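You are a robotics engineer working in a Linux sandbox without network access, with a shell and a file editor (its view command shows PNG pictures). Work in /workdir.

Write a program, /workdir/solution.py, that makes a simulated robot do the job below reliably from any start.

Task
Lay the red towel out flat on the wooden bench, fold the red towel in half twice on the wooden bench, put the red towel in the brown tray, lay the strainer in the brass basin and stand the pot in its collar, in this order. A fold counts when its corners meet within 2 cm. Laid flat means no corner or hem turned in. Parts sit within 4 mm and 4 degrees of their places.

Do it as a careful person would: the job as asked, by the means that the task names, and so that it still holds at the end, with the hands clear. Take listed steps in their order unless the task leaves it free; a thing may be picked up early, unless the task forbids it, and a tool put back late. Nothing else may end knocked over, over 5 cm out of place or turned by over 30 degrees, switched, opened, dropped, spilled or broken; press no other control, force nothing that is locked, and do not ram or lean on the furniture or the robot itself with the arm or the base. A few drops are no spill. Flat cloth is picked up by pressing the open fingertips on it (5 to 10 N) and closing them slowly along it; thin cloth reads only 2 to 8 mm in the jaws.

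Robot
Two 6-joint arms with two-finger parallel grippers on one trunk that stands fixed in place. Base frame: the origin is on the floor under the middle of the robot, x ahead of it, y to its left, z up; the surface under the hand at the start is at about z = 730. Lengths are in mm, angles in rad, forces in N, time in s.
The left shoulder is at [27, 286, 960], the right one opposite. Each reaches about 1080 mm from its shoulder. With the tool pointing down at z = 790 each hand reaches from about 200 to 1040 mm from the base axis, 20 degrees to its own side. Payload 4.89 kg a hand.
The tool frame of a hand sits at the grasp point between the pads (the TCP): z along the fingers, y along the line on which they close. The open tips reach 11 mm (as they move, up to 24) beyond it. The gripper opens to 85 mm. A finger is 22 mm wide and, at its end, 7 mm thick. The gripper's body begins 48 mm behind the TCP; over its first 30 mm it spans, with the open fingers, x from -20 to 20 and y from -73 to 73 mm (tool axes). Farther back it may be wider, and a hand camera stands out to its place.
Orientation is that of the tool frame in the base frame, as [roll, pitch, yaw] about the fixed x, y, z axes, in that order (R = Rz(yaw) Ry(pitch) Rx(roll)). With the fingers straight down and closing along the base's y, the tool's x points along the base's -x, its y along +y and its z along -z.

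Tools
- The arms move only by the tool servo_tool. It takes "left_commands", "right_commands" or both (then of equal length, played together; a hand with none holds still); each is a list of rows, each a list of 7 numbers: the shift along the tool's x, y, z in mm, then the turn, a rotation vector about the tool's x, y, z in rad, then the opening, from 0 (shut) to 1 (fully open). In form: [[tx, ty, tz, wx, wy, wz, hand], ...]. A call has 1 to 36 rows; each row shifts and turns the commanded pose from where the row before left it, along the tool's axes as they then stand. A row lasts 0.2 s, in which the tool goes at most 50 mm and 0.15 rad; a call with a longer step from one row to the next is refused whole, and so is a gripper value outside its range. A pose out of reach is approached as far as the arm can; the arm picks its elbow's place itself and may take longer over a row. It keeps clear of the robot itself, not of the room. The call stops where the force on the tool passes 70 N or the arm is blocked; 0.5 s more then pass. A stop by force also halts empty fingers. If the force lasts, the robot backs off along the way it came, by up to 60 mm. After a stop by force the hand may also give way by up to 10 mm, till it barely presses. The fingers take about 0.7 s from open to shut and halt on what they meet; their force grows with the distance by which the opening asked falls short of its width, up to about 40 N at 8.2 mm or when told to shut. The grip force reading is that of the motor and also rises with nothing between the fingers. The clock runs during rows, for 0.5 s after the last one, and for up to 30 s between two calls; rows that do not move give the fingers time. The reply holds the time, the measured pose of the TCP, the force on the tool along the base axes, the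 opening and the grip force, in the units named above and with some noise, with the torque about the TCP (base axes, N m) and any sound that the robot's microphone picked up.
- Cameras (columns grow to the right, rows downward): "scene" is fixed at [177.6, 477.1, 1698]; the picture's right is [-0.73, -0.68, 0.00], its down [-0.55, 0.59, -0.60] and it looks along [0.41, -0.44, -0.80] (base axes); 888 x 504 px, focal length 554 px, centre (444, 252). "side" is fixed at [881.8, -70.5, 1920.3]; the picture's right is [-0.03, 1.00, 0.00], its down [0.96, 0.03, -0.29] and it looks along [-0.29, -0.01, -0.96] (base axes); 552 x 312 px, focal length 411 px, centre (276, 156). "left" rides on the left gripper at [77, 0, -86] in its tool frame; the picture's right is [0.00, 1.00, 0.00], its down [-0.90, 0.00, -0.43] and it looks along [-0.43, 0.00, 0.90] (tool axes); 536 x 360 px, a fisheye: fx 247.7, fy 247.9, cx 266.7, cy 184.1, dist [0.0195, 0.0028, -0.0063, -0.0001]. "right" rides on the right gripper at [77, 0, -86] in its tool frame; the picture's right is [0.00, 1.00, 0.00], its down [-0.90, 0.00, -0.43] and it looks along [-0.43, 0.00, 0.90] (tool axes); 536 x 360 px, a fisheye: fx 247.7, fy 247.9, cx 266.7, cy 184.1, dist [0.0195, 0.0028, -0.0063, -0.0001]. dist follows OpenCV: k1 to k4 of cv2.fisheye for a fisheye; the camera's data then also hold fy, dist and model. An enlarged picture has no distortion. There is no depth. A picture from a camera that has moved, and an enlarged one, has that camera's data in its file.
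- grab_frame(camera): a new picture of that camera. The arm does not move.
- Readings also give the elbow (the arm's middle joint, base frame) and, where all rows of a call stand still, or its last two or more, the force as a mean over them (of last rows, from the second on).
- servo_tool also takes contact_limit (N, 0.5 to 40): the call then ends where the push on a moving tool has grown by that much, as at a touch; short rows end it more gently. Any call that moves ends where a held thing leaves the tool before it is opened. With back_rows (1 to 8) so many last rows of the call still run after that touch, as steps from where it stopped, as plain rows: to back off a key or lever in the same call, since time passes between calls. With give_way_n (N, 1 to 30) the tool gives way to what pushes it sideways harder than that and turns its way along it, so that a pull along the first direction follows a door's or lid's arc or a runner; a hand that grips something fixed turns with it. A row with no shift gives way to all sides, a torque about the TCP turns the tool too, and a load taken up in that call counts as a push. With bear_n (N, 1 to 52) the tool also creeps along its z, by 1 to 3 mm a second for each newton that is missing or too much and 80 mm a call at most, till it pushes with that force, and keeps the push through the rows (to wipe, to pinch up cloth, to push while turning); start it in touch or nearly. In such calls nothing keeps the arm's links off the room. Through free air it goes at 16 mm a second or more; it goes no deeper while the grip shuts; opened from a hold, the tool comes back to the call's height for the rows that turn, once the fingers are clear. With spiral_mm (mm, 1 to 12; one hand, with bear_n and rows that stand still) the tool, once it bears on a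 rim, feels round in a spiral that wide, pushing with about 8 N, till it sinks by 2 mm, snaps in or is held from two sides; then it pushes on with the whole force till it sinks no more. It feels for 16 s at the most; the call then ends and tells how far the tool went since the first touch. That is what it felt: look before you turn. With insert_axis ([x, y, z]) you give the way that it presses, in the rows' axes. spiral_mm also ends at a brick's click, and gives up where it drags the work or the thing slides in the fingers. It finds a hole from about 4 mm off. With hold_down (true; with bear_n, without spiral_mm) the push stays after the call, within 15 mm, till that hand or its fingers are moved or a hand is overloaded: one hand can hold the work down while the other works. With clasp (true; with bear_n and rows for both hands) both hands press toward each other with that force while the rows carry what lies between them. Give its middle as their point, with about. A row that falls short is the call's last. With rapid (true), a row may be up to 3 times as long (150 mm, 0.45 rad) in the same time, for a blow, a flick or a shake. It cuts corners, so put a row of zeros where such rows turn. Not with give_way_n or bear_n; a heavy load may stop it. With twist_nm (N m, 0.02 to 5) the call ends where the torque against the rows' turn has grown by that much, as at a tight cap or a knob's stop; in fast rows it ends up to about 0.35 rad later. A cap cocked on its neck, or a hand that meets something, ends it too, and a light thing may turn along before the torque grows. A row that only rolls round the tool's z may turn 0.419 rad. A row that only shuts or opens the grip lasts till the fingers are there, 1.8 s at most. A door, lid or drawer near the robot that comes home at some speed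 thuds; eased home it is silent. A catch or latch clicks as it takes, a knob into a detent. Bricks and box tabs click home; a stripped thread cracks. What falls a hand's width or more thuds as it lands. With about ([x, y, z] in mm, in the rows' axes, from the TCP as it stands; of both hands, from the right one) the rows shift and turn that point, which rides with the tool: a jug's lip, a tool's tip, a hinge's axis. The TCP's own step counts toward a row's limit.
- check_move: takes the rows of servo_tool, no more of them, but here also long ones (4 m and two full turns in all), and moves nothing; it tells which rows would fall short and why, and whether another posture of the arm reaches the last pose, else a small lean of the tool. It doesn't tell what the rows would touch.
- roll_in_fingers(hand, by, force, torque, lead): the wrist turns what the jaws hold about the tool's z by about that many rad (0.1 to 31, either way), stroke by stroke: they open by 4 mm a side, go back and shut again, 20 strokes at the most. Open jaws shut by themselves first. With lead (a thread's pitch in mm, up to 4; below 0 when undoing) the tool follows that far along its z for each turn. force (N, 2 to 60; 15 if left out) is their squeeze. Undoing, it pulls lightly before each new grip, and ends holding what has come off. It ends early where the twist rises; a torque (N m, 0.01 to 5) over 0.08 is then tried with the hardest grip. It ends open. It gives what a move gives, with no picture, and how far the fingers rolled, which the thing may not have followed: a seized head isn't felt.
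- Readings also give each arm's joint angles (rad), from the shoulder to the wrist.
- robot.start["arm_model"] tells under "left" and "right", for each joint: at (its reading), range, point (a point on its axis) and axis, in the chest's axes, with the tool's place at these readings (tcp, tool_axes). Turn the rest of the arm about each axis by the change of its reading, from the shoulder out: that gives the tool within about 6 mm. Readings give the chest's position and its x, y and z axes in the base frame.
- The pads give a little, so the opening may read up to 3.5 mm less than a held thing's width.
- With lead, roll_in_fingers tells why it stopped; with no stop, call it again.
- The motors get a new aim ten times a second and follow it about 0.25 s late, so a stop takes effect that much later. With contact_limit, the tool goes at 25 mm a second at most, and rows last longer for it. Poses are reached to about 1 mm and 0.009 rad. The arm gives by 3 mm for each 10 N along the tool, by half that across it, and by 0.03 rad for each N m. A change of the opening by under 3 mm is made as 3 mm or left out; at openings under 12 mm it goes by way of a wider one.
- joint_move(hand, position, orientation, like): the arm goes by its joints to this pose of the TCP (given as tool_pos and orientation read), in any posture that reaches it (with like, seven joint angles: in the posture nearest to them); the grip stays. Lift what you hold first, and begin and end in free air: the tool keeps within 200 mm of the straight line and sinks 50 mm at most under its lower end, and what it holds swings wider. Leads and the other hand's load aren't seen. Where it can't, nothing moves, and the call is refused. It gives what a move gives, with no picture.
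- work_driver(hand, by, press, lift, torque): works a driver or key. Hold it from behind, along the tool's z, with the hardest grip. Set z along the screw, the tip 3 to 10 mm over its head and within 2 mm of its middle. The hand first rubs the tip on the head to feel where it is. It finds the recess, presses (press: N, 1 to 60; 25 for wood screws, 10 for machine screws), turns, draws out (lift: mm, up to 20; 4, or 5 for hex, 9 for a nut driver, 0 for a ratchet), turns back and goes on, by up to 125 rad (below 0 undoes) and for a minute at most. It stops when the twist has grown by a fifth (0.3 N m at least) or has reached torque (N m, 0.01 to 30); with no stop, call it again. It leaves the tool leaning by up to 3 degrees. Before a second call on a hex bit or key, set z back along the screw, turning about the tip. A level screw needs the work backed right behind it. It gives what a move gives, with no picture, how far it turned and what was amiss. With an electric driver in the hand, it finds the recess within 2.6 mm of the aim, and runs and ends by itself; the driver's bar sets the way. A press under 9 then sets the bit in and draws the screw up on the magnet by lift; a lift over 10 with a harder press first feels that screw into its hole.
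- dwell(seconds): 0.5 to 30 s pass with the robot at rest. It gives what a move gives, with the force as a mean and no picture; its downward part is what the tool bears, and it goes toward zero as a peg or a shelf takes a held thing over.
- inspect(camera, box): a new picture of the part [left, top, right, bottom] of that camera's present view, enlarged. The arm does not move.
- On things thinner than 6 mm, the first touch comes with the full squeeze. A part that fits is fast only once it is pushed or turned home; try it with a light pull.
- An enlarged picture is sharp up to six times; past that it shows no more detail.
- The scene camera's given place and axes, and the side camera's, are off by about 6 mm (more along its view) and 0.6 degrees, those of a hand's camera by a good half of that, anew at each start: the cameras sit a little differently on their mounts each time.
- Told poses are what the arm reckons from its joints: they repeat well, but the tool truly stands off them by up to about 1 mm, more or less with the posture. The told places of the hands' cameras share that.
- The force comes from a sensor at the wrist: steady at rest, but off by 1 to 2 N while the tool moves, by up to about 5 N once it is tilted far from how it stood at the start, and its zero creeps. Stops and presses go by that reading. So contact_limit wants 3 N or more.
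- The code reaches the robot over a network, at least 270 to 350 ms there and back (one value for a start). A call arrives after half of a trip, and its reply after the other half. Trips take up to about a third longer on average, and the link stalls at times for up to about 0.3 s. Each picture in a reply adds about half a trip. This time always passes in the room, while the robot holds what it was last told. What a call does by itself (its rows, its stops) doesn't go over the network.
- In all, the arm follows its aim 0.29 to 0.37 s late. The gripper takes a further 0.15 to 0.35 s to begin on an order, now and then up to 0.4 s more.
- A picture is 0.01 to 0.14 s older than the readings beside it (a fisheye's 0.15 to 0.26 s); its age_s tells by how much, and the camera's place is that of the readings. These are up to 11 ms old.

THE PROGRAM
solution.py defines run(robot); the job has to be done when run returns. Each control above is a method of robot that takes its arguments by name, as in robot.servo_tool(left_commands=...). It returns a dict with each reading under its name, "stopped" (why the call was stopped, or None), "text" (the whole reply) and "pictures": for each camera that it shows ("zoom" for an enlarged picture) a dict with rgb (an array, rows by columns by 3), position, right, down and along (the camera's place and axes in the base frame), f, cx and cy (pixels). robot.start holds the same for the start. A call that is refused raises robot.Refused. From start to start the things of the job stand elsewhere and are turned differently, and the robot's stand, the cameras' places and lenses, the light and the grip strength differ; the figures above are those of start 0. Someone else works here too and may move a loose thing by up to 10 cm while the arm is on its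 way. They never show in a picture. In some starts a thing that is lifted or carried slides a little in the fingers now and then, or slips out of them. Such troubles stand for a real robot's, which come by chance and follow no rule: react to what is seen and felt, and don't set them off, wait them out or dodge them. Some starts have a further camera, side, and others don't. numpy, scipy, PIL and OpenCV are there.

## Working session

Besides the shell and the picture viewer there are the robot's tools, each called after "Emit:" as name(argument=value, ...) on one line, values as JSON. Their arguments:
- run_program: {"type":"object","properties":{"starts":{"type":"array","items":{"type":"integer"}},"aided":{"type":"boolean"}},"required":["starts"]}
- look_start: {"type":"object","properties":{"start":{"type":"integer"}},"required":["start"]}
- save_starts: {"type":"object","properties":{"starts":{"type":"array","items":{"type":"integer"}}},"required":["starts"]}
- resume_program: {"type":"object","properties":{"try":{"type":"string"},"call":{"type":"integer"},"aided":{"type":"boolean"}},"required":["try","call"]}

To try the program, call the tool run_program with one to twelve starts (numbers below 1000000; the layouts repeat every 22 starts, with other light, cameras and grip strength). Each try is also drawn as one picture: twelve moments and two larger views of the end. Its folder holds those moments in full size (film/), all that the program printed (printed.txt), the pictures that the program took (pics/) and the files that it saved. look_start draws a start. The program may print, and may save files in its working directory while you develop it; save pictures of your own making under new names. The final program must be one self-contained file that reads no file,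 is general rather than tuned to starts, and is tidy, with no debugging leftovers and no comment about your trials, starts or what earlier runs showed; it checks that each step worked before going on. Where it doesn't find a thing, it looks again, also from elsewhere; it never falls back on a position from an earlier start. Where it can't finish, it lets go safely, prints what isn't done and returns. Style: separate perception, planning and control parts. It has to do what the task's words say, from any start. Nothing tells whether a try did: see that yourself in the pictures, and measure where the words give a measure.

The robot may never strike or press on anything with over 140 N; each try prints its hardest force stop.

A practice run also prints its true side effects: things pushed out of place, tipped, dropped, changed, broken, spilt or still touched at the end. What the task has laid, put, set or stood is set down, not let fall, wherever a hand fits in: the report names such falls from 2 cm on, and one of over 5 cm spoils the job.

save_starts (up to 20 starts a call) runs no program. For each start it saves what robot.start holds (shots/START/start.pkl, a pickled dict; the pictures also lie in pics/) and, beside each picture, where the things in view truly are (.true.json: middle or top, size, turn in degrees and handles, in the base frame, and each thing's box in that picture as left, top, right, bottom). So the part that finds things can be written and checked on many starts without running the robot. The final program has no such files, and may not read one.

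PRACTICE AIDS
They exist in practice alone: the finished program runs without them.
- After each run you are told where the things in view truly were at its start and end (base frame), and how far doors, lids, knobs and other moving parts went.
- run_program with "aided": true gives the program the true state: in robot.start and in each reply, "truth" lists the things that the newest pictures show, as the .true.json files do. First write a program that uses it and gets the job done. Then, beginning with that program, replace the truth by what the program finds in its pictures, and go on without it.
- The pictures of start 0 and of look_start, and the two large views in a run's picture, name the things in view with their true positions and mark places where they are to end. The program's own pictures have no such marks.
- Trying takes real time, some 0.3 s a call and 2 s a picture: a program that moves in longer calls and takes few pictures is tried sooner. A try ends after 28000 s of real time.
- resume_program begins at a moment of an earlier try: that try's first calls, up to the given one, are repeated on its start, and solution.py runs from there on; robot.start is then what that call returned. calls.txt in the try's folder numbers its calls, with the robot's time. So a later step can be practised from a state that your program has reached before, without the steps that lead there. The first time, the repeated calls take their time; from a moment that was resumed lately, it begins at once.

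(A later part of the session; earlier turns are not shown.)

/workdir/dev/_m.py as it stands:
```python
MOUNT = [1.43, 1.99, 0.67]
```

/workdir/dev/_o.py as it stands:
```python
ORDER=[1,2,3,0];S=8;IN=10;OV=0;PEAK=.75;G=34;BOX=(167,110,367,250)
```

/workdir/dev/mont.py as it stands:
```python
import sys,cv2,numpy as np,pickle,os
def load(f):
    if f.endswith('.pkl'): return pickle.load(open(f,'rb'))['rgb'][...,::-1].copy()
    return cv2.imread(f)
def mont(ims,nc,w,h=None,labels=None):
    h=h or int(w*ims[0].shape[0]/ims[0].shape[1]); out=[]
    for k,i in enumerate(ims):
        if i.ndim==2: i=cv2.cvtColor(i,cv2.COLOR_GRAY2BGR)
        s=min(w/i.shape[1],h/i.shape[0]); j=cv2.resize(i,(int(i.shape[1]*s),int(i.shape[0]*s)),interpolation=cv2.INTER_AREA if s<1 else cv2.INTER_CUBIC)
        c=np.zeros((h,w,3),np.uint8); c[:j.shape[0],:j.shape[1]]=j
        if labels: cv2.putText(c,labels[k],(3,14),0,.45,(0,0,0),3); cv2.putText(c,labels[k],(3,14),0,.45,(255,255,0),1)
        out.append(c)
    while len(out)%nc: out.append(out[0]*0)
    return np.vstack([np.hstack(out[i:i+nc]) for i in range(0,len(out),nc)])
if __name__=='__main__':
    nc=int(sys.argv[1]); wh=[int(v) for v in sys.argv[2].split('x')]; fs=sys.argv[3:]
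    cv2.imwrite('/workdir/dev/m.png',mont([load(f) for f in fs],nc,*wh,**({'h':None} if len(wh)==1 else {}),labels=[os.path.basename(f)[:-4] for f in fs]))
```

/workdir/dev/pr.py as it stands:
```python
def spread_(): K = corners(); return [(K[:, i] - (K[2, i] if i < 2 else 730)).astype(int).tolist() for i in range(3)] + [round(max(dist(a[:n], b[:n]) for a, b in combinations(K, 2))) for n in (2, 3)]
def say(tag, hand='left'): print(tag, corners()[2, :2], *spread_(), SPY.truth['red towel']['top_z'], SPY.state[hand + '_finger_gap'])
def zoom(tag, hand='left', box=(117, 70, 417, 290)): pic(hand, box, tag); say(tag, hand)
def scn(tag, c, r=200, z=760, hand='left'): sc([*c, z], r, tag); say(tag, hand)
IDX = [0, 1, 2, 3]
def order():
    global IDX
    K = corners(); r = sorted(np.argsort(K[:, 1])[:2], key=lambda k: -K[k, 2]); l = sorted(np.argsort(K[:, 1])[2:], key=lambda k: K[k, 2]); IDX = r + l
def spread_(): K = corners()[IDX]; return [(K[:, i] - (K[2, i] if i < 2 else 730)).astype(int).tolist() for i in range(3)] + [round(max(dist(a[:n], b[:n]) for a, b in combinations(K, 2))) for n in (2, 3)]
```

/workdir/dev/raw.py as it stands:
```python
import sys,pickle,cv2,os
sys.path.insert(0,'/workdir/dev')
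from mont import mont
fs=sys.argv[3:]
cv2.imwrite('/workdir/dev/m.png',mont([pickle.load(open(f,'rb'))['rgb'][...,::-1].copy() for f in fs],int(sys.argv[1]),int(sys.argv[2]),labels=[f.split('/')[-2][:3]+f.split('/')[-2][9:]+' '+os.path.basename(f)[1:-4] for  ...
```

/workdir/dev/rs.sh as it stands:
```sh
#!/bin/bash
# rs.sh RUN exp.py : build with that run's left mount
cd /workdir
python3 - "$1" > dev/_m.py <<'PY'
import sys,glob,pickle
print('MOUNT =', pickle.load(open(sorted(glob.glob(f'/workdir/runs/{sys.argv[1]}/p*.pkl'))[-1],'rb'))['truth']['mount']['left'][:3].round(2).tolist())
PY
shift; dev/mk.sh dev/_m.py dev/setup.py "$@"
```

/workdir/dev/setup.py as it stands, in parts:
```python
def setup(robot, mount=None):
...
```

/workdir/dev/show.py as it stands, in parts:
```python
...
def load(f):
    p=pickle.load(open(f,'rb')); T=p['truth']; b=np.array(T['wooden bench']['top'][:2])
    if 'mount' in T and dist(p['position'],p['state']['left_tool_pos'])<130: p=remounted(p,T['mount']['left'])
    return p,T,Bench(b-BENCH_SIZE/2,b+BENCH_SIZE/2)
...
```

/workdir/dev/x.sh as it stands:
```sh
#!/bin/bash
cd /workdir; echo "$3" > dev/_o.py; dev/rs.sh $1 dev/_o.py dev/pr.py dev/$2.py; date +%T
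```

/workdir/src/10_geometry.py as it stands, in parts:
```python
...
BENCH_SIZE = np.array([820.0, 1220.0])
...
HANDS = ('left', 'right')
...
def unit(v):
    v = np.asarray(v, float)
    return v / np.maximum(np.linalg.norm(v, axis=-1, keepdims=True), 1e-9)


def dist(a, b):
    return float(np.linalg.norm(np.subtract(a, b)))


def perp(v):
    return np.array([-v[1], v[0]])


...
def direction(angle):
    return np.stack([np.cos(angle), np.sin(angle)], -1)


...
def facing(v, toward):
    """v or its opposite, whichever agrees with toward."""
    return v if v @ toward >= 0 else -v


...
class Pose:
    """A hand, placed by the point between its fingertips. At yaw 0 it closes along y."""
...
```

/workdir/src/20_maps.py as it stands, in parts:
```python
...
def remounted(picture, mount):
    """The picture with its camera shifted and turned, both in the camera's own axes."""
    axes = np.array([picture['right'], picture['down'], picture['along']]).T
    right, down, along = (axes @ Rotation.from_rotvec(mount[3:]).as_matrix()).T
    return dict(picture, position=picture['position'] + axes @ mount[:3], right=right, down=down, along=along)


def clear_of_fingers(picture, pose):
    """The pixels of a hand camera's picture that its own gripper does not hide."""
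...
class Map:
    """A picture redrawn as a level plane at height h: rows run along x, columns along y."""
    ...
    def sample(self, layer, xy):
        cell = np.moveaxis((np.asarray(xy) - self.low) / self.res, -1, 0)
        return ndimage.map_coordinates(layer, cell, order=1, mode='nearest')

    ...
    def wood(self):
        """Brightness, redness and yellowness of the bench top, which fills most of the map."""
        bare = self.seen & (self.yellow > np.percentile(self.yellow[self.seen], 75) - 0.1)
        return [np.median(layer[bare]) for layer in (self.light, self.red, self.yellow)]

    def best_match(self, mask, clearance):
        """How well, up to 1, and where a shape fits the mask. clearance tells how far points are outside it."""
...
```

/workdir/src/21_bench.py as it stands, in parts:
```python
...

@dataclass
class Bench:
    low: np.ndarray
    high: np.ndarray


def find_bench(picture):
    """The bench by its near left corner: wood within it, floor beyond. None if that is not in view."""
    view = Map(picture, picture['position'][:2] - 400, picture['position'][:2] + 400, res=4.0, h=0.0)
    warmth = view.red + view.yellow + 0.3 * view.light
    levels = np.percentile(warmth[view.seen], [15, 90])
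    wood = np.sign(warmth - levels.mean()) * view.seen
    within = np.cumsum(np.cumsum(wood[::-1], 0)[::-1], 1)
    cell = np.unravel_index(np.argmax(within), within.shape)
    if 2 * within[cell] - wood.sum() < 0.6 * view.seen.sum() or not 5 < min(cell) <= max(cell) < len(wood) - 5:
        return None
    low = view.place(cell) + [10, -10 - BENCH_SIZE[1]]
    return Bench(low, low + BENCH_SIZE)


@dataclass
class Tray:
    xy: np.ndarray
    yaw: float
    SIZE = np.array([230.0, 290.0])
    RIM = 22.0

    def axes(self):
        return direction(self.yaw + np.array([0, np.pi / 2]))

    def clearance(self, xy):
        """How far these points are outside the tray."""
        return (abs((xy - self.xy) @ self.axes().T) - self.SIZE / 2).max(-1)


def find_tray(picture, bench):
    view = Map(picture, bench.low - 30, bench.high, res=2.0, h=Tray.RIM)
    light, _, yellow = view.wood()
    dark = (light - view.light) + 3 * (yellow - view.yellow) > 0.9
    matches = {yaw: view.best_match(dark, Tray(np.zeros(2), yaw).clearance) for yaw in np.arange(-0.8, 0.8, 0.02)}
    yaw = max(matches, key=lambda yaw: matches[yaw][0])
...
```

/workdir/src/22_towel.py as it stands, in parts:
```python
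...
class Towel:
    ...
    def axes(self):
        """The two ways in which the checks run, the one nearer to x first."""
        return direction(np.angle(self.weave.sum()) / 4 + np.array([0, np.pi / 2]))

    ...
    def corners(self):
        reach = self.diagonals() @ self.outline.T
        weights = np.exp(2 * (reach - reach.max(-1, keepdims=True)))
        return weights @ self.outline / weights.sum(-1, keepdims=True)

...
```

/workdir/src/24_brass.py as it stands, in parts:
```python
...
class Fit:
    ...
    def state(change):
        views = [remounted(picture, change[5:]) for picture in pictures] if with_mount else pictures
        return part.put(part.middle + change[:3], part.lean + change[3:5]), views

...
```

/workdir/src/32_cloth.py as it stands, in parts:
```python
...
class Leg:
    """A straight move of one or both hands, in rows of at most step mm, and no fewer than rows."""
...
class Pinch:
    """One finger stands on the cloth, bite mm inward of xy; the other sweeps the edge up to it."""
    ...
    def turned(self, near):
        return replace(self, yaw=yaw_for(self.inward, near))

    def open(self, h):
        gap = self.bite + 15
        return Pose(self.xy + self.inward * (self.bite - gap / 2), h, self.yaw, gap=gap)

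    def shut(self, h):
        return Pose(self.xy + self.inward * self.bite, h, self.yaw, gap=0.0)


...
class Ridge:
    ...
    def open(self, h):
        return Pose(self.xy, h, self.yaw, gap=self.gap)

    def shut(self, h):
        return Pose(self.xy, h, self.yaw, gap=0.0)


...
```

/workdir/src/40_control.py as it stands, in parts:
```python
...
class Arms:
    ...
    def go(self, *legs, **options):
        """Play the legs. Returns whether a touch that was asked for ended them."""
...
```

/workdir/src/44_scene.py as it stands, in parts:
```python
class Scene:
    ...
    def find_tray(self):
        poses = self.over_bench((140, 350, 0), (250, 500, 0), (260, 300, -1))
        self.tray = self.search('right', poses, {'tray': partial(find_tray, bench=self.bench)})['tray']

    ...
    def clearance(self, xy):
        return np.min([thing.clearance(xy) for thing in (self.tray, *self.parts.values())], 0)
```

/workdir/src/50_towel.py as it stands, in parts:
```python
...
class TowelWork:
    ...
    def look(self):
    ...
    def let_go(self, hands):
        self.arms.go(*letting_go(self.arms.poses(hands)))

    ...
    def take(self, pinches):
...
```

View /workdir/dev/m.png

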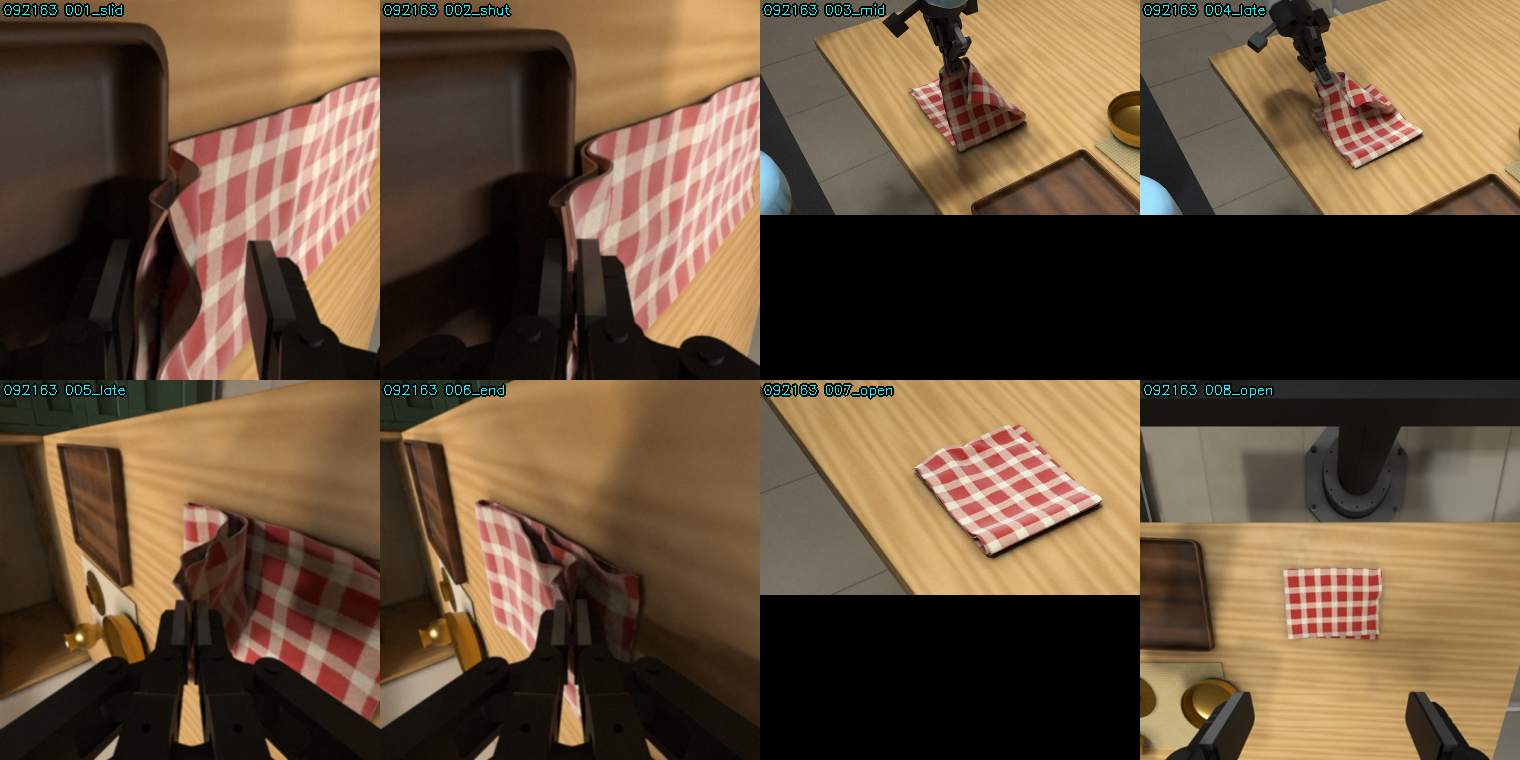

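```bash
cd /workdir && cat > dev/e57.py <<'EOF'
def run(robot):
    global IDX; IDX = ORDER
    w = setup(robot, MOUNT); t = w.look(); say('start')
    a = w.arms; H = 'right'; C = t.corners(); inward = facing(perp(unit(C[1, 0] - C[0, 0])), np.array([0, 1.])); sp = C[0, 0] + S * unit(C[1, 0] - C[0, 0])
    pin = Pinch(sp, inward, BITE).turned(0); w.take({H: pin}); zoom('took', H, BOX); tr = w.scene.tray; ax, up = tr.axes()
    def P(y, h, lean=LEAN): return {H: Pose(tr.xy + y * up + (S - 75) * ax, h, tr.yaw, lean * up, 0.0)}
    a.go(Leg({H: pin.shut(20)}, step=10), Leg(P(200, HH), step=15)); zoom('rim', H, BOX)
    a.go(Leg(P(80, HH), step=15)); zoom('over', H, BOX)
    a.go(Leg(P(-10, HH, .5), step=15)); zoom('over', H, BOX)
    a.go(Leg(P(-80, HH, .3), step=15)); zoom('over', H, BOX)
    a.go(Leg(P(-96, 15, .25), step=10)); w.let_go([H]); a.go(w.parked); scn('end', tr.xy, 160, hand=H); w.last_seen = tr.xy; w.look()
EOF
dev/x.sh 084_start163 e57 "ORDER=[1,2,3,0];S=62;BITE=20;HH=42;LEAN=.9;BOX=(167,90,397,250)"; tail -1 runs/092_start163/calls.txt
```

```text
12:03:06
124 339.1 s inspect
```

Emit:
resume_program(try="092_start163", call=124, aided=true)

```text
start 163: the program ran to its end; ended at 374 s after 23 calls; force stops 0; side effects: none; picture: runs/093_start163/film.png
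truly, at the start (base frame, mm): red towel middle [589.0, 153.0, 752.0], its own corners [[663.0, 59.0, 731.0], [564.0, 172.0, 733.0], [507.0, 108.0, 731.0], [686.0, 178.0, 731.0]], 20% lying open; wooden bench top [728.0, -270.0, 730.0], turned 90.0 degrees; towel tray top [451.0, -518.0, 735.0], turned -92.0 degrees; brass basin middle [705.0, -394.0, 755.0], turned -30.0 degrees; brass strainer middle [690.0, -613.0, 744.0], turned -91.0 degrees; brass water pot middle [826.0, -633.0, 783.0], turned -2.0 degrees; reed mat middle [728.0, -535.0, 732.0], turned -90.0 degrees; brown tray middle [451.0, -518.0, 741.0], turned -92.0 degrees
truly, at the end (base frame, mm): red towel middle [447.0, -523.0, 739.0], its own corners [[384.0, -420.0, 737.0], [375.0, -427.0, 742.0], [373.0, -429.0, 743.0], [386.0, -419.0, 736.0]], 27% lying open; wooden bench top [728.0, -270.0, 730.0], turned 90.0 degrees; towel tray top [451.0, -518.0, 735.0], turned -92.0 degrees; brass basin middle [705.0, -394.0, 755.0], turned -30.0 degrees; brass strainer middle [690.0, -613.0, 744.0], turned -91.0 degrees; brass water pot middle [826.0, -633.0, 783.0], turned -2.0 degrees; brown tray middle [451.0, -518.0, 741.0], turned -92.0 degrees
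start [393.  -7.] [-7, -9, 0, -3] [-6, -3, 0, 2] [7, 7, 1, 2] 9 11 748.0 85.3
took [391.  -8.] [-9, -11, 0, -3] [-7, -3, 0, 3] [6, 7, 1, 2] 12 13 757.0 3.9
rim [ 387. -139.] [-9, -11, 0, -2] [-8, -4, 0, 2] [7, 8, 1, 2] 12 14 780.0 3.6
over [ 382. -254.] [-9, -11, 0, -2] [-8, -4, 0, 2] [7, 7, 1, 2] 12 13 779.0 3.6
over [ 375. -353.] [-9, -13, 0, -3] [-3, -5, 0, 0] [27, 29, 7, 10] 14 26 784.0 3.6
over [ 373. -421.] [-11, -13, 0, -2] [-9, -9, 0, -1] [12, 14, 6, 7] 16 18 784.0 3.6
end [ 373. -429.] [-11, -13, 0, -2] [-8, -10, 0, -1] [12, 13, 6, 7] 16 18 752.0 85.3
```

```bash
cd /workdir; python3 dev/raw.py 4 380 runs/093_start163/p0*.pkl
```

```text
(no output)
```

View /workdir/dev/m.png

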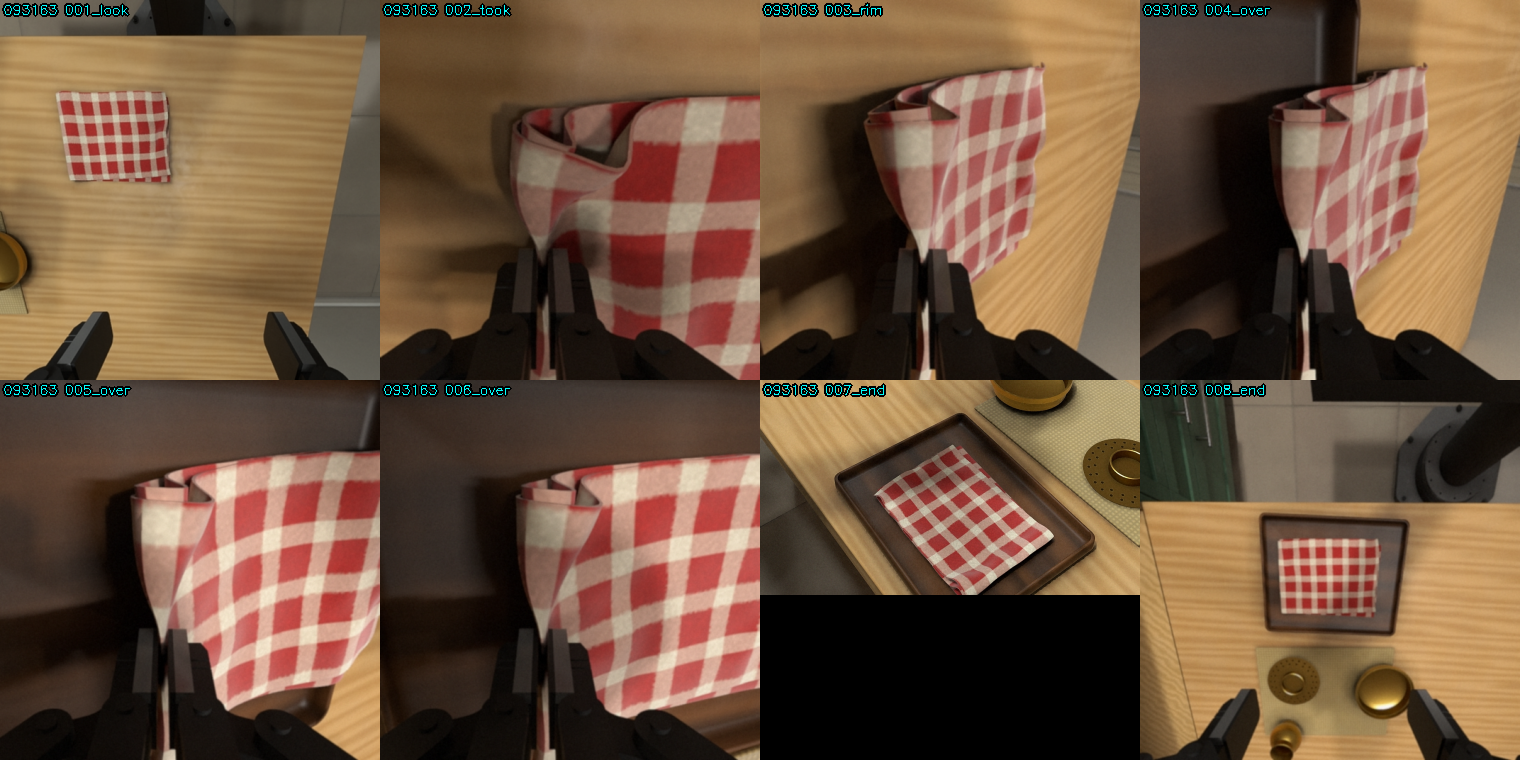

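```bash
cd /workdir && cat dev/base.py; cat > dev/t_tray.py <<'EOF'
exec(open('/workdir/dev/base.py').read())
import glob,pickle,sys
for f in sorted(glob.glob('runs/084_*/p*find_tray.pkl')):
    p=pickle.load(open(f,'rb')); T=p['truth']
    if p.get('model')!='fisheye' or not T['mount']['right'].any(): continue
    bx,by,_=T['wooden bench']['top']; bench=Bench([bx,by]-BENCH_SIZE/2,[bx,by]+BENCH_SIZE/2)
    q=remounted(p,T['mount']['right']); t=find_tray(q,bench); tt=T['brown tray']
    print(f[9:],(t.xy-tt['centre'][:2]).round(1),round(np.degrees(t.yaw)-tt['yaw']-90,1),T['mount']['right'][:3].round(1))
EOF
python3 dev/t_tray.py
```

```text
import time, pickle, json
import numpy as np, cv2
from scipy.spatial.transform import Rotation as Rot

def down(yaw=0.0):
    """Tool straight down; yaw 0: tool x along -x, closing along y."""
    return Rot.from_euler('z', yaw).as_matrix() @ np.diag([-1., 1., -1.])

class R:
    def __init__(s, robot):
        s.r = robot; s.last = robot.start; s.grip = {h: min(1, robot.start[h+'_finger_gap']/85) for h in ('left','right')}
        for h in s.grip:
            if s.grip[h] < .12: s.grip[h] = 0
        s.n = 0; s.t0 = time.time(); s.truth = {}
        s.upd(robot.start)
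    def upd(s, o):
        if 'left_tool_pos' in o: s.last = o
        for t in o.get('truth', []) or []:
            if isinstance(t, dict): s.truth[t['name']] = t
        return o
    def pose(s, h):
        return np.array(s.last[h+'_tool_pos'], float), Rot.from_euler('xyz', s.last[h+'_orientation']).as_matrix()
    def rows(s, h, p, Rm, g, n):
        p0, R0 = s.pose(h)
        rv = Rot.from_matrix(R0.T @ Rm).as_rotvec()/n
        out = []; Rc = R0
        for i in range(n):
            out.append([*(Rc.T @ (p-p0)/n), *rv, g]); Rc = Rc @ Rot.from_rotvec(rv).as_matrix()
        return [[float(v) for v in r] for r in out]
    def move(s, step=45, hold=0, **kw):
        goals = {h: kw.pop(h) for h in ('left','right') if h in kw}
        n = 1
        G = {}
        for h, g in goals.items():
            p0, R0 = s.pose(h)
            p = p0 if g[0] is None else np.array(g[0], float); Rm = R0 if len(g) < 2 or g[1] is None else g[1]
            if len(g) > 2: s.grip[h] = g[2]
            G[h] = p, Rm
            n = max(n, int(np.ceil(np.linalg.norm(p-p0)/step)), int(np.ceil(Rot.from_matrix(R0.T@Rm).magnitude()/.14)))
        rows = {h: s.rows(h, *G[h], s.grip[h], n) + [[0,0,0,0,0,0,s.grip[h]]]*hold for h in G}
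        return s.play(rows, **kw)
    def play(s, rows, **kw):
        n = len(next(iter(rows.values())))
        for i in range(0, n, 36):
            t = time.time()
            o = s.upd(s.r.servo_tool(**{h+'_commands': r[i:i+36] for h, r in rows.items()}, **kw))
            print(f"[{time.time()-s.t0:.0f}] t={o['time']}", *[f"{h[0]} {o[h+'_tool_pos']} F{o[h+'_wrist_force']} g{o[h+'_finger_gap']}" for h in rows], (o["stopped"] or "")[:60])
            if o['stopped']: break
        return o
    def pic(s, cam, box=None, tag=''):
        t = time.time()
        o = s.upd(s.r.grab_frame(camera=cam) if box is None else s.r.inspect(camera=cam, box=[int(v) for v in box]))
        p = o['pictures'][cam if box is None else 'zoom']
        s.n += 1
        pickle.dump(dict(p, truth=o.get('truth'), state={k: v for k, v in s.last.items() if k not in ('pictures','truth')}), open(f'p{s.n:03d}_{cam}_{tag}.pkl', 'wb'))
        print(f"pic {s.n} {cam} {tag} {p['rgb'].shape} real {time.time()-t:.1f} t={o.get('time')}")
        return p

def project(p, X):
    d = np.asarray(X, float) - p['position']
    x, y, z = d @ p['right'], d @ p['down'], d @ p['along']
    if p.get('model') == 'fisheye':
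        r = np.hypot(x, y) + 1e-9; th = np.arctan2(r, z); k = p['dist']
        td = th*(1+k[0]*th**2+k[1]*th**4+k[2]*th**6+k[3]*th**8)
        return np.stack([p['cx']+p['f']*td*x/r, p['cy']+p['fy']*td*y/r], -1)
    return np.stack([p['cx']+p['f']*x/z, p['cy']+p.get('fy', p['f'])*y/z], -1)

def boxaround(p, X, r):
    X = np.array(X, float)
    uv = project(p, X + np.array([[a,b,0] for a in (-r,r) for b in (-r,r)]))
    h, w = p['rgb'].shape[:2]
    return [max(0,uv[:,0].min()), max(0,uv[:,1].min()), min(w,uv[:,0].max()), min(h,uv[:,1].max())]Traceback (most recent call last):
  File "/workdir/dev/t_tray.py", line 6, in <module>
    bx,by,_=T['wooden bench']['top']; bench=Bench([bx,by]-BENCH_SIZE/2,[bx,by]+BENCH_SIZE/2)
                                            ^^^^^
NameError: name 'Bench' is not defined
```

```bash
cd /workdir && head -12 dev/show.py; cat > dev/src.py <<'EOF'
import glob,pickle,sys
for _f in sorted(glob.glob('/workdir/src/*.py')): exec(open(_f).read())
def load(f):
    """picture with mount and finger mask, bench, tray (truth)"""
    p=pickle.load(open(f,'rb')); T=p['truth']; s=p['state']
    hand=min(HANDS,key=lambda h:dist(s[h+'_tool_pos'],p['position']))
    class R: start=s
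    pose=Arms(R).pose(hand)
    q=dict(remounted(p,T['mount'][hand]),clear=clear_of_fingers(p,pose),hand=hand,pose=pose)
    bx,by,_=T['wooden bench']['top']; bench=Bench([bx,by]-BENCH_SIZE/2,[bx,by]+BENCH_SIZE/2)
    t=T.get('brown tray'); tray=t and Tray(np.array(t['centre'][:2]),np.radians(t['yaw']+90))
    return q,bench,tray
EOF
cat > dev/t_tray.py <<'EOF'
exec(open('/workdir/dev/src.py').read())
for f in sorted(glob.glob('runs/084_*/p*find_tray.pkl')):
    q,bench,tt=load(f); m=q['truth']['mount']['right']
    if q.get('model')!='fisheye' or not m.any(): continue
    t=find_tray(q,bench)
    print(f[9:],(t.xy-tt.xy).round(1),round(np.degrees(t.yaw-tt.yaw),1),m[:3].round(1))
EOF
python3 dev/t_tray.py
```

```text
import sys,glob,os,pickle
for f in sorted(glob.glob('/workdir/src/*.py')): exec(open(f).read())
sys.path.insert(0,'/workdir/dev')
from mont import mont
def load(f):
    p=pickle.load(open(f,'rb')); T=p['truth']; b=np.array(T['wooden bench']['top'][:2])
    if 'mount' in T and dist(p['position'],p['state']['left_tool_pos'])<130: p=remounted(p,T['mount']['left'])
    return p,T,Bench(b-BENCH_SIZE/2,b+BENCH_SIZE/2)
def tray_of(T):
    t=T.get('brown tray',{'centre':[0,0],'yaw':0}); return Tray(np.array(t['centre'][:2]),np.radians(t['yaw']+90))
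def draw(f, half=int(os.environ.get("HALF",270)), extra=None):
    p,T,bench=load(f); t=find_towel(p,bench,tray_of(T))
start155/p025_find_tray.pkl [-1.  0.] 1.4 [ 0.2  0.  -0.1]
start155/p026_find_tray.pkl [-1.  0.] 1.4 [ 0.2  0.  -0.1]
start156/p031_find_tray.pkl [2. 0.] 0.7 [3.4 1.6 0.3]
start159/p027_find_tray.pkl [-1. 11.] 0.4 [ 0.6 -1.3 -1.5]
start159/p028_find_tray.pkl [ 1. -3.] 0.4 [ 0.6 -1.3 -1.5]
start161/p026_find_tray.pkl [1. 1.] -0.1 [1.2 2.7 0.9]
start161/p027_find_tray.pkl [1. 1.] 1.0 [1.2 2.7 0.9]
start163/p028_find_tray.pkl [-1.  8.] 2.0 [-1.   0.9  0.7]
start163/p029_find_tray.pkl [1. 6.] 2.0 [-1.   0.9  0.7]
start166/p034_find_tray.pkl [2. 3.] 0.7 [1.3 0.6 0.1]
start166/p035_find_tray.pkl [0. 3.] 1.9 [1.3 0.6 0.1]
start173/p036_find_tray.pkl [ 1. -1.] -0.1 [6.6 5.1 1.7]
start173/p037_find_tray.pkl [ 1. -1.] -0.1 [6.6 5.1 1.7]
start175/p029_find_tray.pkl [ 0. -4.] -0.7 [-1.7 -2.6 -1.4]
start175/p030_find_tray.pkl [ 0. -4.] -0.7 [-1.7 -2.6 -1.4]
```

```bash
cd /workdir && cat dev/mont.py; cat > dev/t_tray2.py <<'EOF'
exec(open('/workdir/dev/src.py').read())
sys.path.insert(0,'dev'); from mont import mont
ims=[]
for f in ['159/p027','163/p028','166/p034','175/p029']:
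    q,bench,tt=load(f'runs/084_start{f}_find_tray.pkl')
    v=Map(q,tt.xy-[160,200],tt.xy+[160,200],1.0,22); im=v.rgb[...,::-1].copy(); edge=abs(tt.clearance(v.xy))<.5
    ims.append(im)
    for lay in (v.yellow,v.red):
        g=cv2.applyColorMap(np.clip(lay*300,0,255).astype(np.uint8),cv2.COLORMAP_JET); g[edge]=255; ims.append(g)
cv2.imwrite('dev/m.png',mont([ims[3*j+i] for i in range(3) for j in range(4)],4,380))
EOF
python3 dev/t_tray2.py
```

```text
import sys,cv2,numpy as np,pickle,os
def load(f):
    if f.endswith('.pkl'): return pickle.load(open(f,'rb'))['rgb'][...,::-1].copy()
    return cv2.imread(f)
def mont(ims,nc,w,h=None,labels=None):
    h=h or int(w*ims[0].shape[0]/ims[0].shape[1]); out=[]
    for k,i in enumerate(ims):
        if i.ndim==2: i=cv2.cvtColor(i,cv2.COLOR_GRAY2BGR)
        s=min(w/i.shape[1],h/i.shape[0]); j=cv2.resize(i,(int(i.shape[1]*s),int(i.shape[0]*s)),interpolation=cv2.INTER_AREA if s<1 else cv2.INTER_CUBIC)
        c=np.zeros((h,w,3),np.uint8); c[:j.shape[0],:j.shape[1]]=j
        if labels: cv2.putText(c,labels[k],(3,14),0,.45,(0,0,0),3); cv2.putText(c,labels[k],(3,14),0,.45,(255,255,0),1)
        out.append(c)
    while len(out)%nc: out.append(out[0]*0)
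    return np.vstack([np.hstack(out[i:i+nc]) for i in range(0,len(out),nc)])
if __name__=='__main__':
    nc=int(sys.argv[1]); wh=[int(v) for v in sys.argv[2].split('x')]; fs=sys.argv[3:]
    cv2.imwrite('/workdir/dev/m.png',mont([load(f) for f in fs],nc,*wh,**({'h':None} if len(wh)==1 else {}),labels=[os.path.basename(f)[:-4] for f in fs]))
```

View /workdir/dev/m.png

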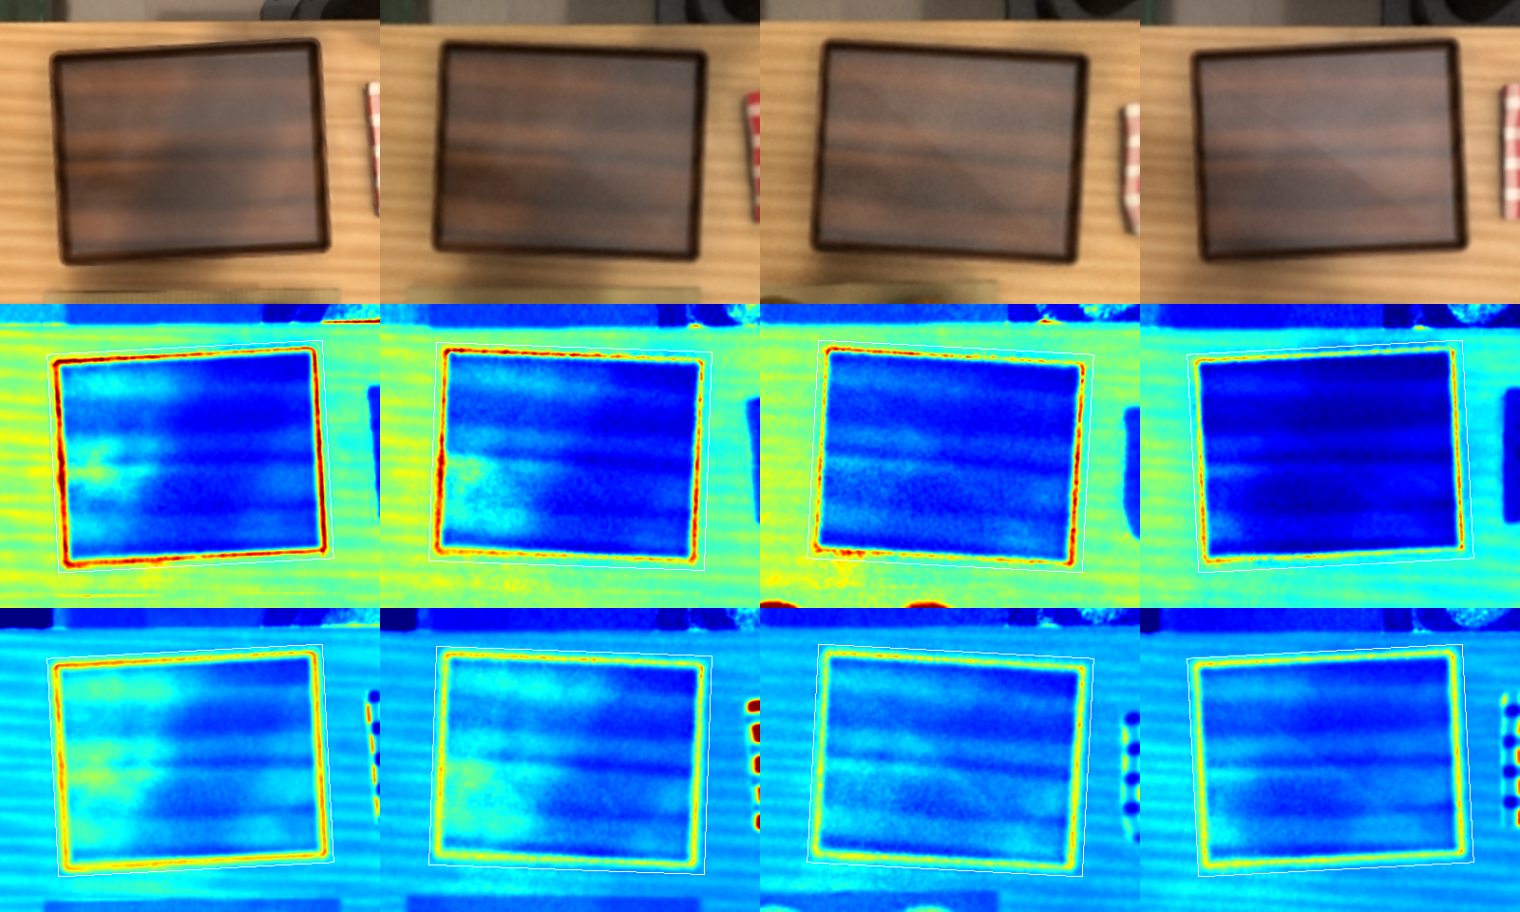

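```bash
cd /workdir && rm -rf src_bak4 && cp -r src src_bak4 && cat dev/ed.py && python3 - <<'EOF'
exec(open('dev/ed.py').read())
s=open('src/21_bench.py').read()
i=s.index('@dataclass\nclass Tray')
s=s[:i]+'''@dataclass
class Tray:
    xy: np.ndarray
    yaw: float
    SIZE = np.array([222.0, 282.0])
    RIM, FLOOR = 22.0, 5.0

    def axes(self):
        return direction(self.yaw + np.array([0, np.pi / 2]))

    def place(self, local):
        return self.xy + np.asarray(local) @ self.axes()

    def local(self, xy):
        return (xy - self.xy) @ self.axes().T

    def clearance(self, xy):
        """How far these points are outside the tray."""
        return (abs(self.local(xy)) - self.SIZE / 2).max(-1)

    def outline(self, margin):
        corners = (self.SIZE / 2 + margin) * [[-1, -1], [-1, 1], [1, 1], [1, -1]]
        return self.place(np.vstack([np.linspace(corners[k - 1], corners[k], 50)[4:-4] for k in range(4)]))


def find_tray(picture, bench):
    """The tray as a dark oblong, then exactly by the edge of its still darker rim."""
    view = Map(picture, bench.low - 30, bench.high, res=2.0, h=Tray.RIM)
    light, _, yellow = view.wood()
    dark = (light - view.light) + 3 * (yellow - view.yellow) > 0.9
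    matches = {yaw: view.best_match(dark, Tray(np.zeros(2), yaw).clearance) for yaw in np.arange(-0.8, 0.8, 0.02)}
    yaw = max(matches, key=lambda yaw: matches[yaw][0])
    score, xy = matches[yaw]
    if score < 0.5:
        return None

    def edge(state):
        inner, outer = (view.sample(view.light, Tray(state[:2], state[2]).outline(margin)) for margin in (-3, 3))
        return np.mean(inner - outer)

    best = optimize.brute(edge, np.c_[[*xy, yaw]] + np.outer([12, 12, 0.05], [-1, 1]), Ns=11)
    return Tray(best[:2], best[2])


'''
open('src/21_bench.py','w').write(s)
EOF
python3 dev/t_tray.py
```

```text
def sub(f, a, b):
    f = '/workdir/src/' + f
    s = open(f).read(); assert s.count(a) == 1, (f, a, s.count(a)); open(f, 'w').write(s.replace(a, b))
def between(f, a, b, new):
    f = '/workdir/src/' + f
    s = open(f).read(); assert s.count(a) == 1, (f, a, s.count(a)); i = s.index(a); j = s.index(b, i + 1) if b else len(s); open(f, 'w').write(s[:i] + new + s[j:])
start155/p025_find_tray.pkl [0.3 0.8] 0.9 [ 0.2  0.  -0.1]
start155/p026_find_tray.pkl [0.5 1.5] 0.9 [ 0.2  0.  -0.1]
start156/p031_find_tray.pkl [-0.5  0.5] 0.5 [3.4 1.6 0.3]
start159/p027_find_tray.pkl [-0.1 -0.4] 0.3 [ 0.6 -1.3 -1.5]
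start159/p028_find_tray.pkl [0.1 0.2] 0.3 [ 0.6 -1.3 -1.5]
start161/p026_find_tray.pkl [0.4 0.1] 0.3 [1.2 2.7 0.9]
start161/p027_find_tray.pkl [0.2 0.9] 0.3 [1.2 2.7 0.9]
start163/p028_find_tray.pkl [-0.8 -1.3] -0.0 [-1.   0.9  0.7]
start163/p029_find_tray.pkl [-0.1 -1.1] -0.1 [-1.   0.9  0.7]
start166/p034_find_tray.pkl [ 0.1 -1.7] -0.1 [1.3 0.6 0.1]
start166/p035_find_tray.pkl [ 0.1 -0.9] -0.1 [1.3 0.6 0.1]
start173/p036_find_tray.pkl [-0.1 -1.6] 0.1 [6.6 5.1 1.7]
start173/p037_find_tray.pkl [-0.7 -0.6] -0.0 [6.6 5.1 1.7]
start175/p029_find_tray.pkl [-1.6 -1.9] -0.1 [-1.7 -2.6 -1.4]
start175/p030_find_tray.pkl [-1.7 -1. ] -0.1 [-1.7 -2.6 -1.4]
```

```bash
cd /workdir && cat > dev/moved.py <<'EOF'
import sys,glob,pickle,numpy as np
for d in sys.argv[1:]:
    last={}
    for f in sorted(glob.glob(d+'/p*.pkl')):
        T=pickle.load(open(f,'rb'))['truth']
        for n in ('brass basin','brass strainer','brass water pot','brown tray','reed mat'):
            if n in T:
                c=np.array(T[n]['centre'])
                if n in last and np.linalg.norm(c-last[n])>2.5: print(f[5:],n,last[n],c,T[n].get('tilt'))
                last[n]=c
EOF
python3 dev/moved.py runs/084_*; grep -n -B12 "pic 3[0-9] " runs/084_start164/log.txt | head -0
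```

```text
084_start154/p017_spread.pkl brass basin [ 680. -301.  755.] [ 677. -235.  755.] 0
084_start154/p022_stroke.pkl brass basin [ 677. -235.  755.] [ 677. -295.  755.] 0
084_start164/p021_trail.pkl brass basin [ 641. -263.  754.] [ 645. -275.  755.] 0
```

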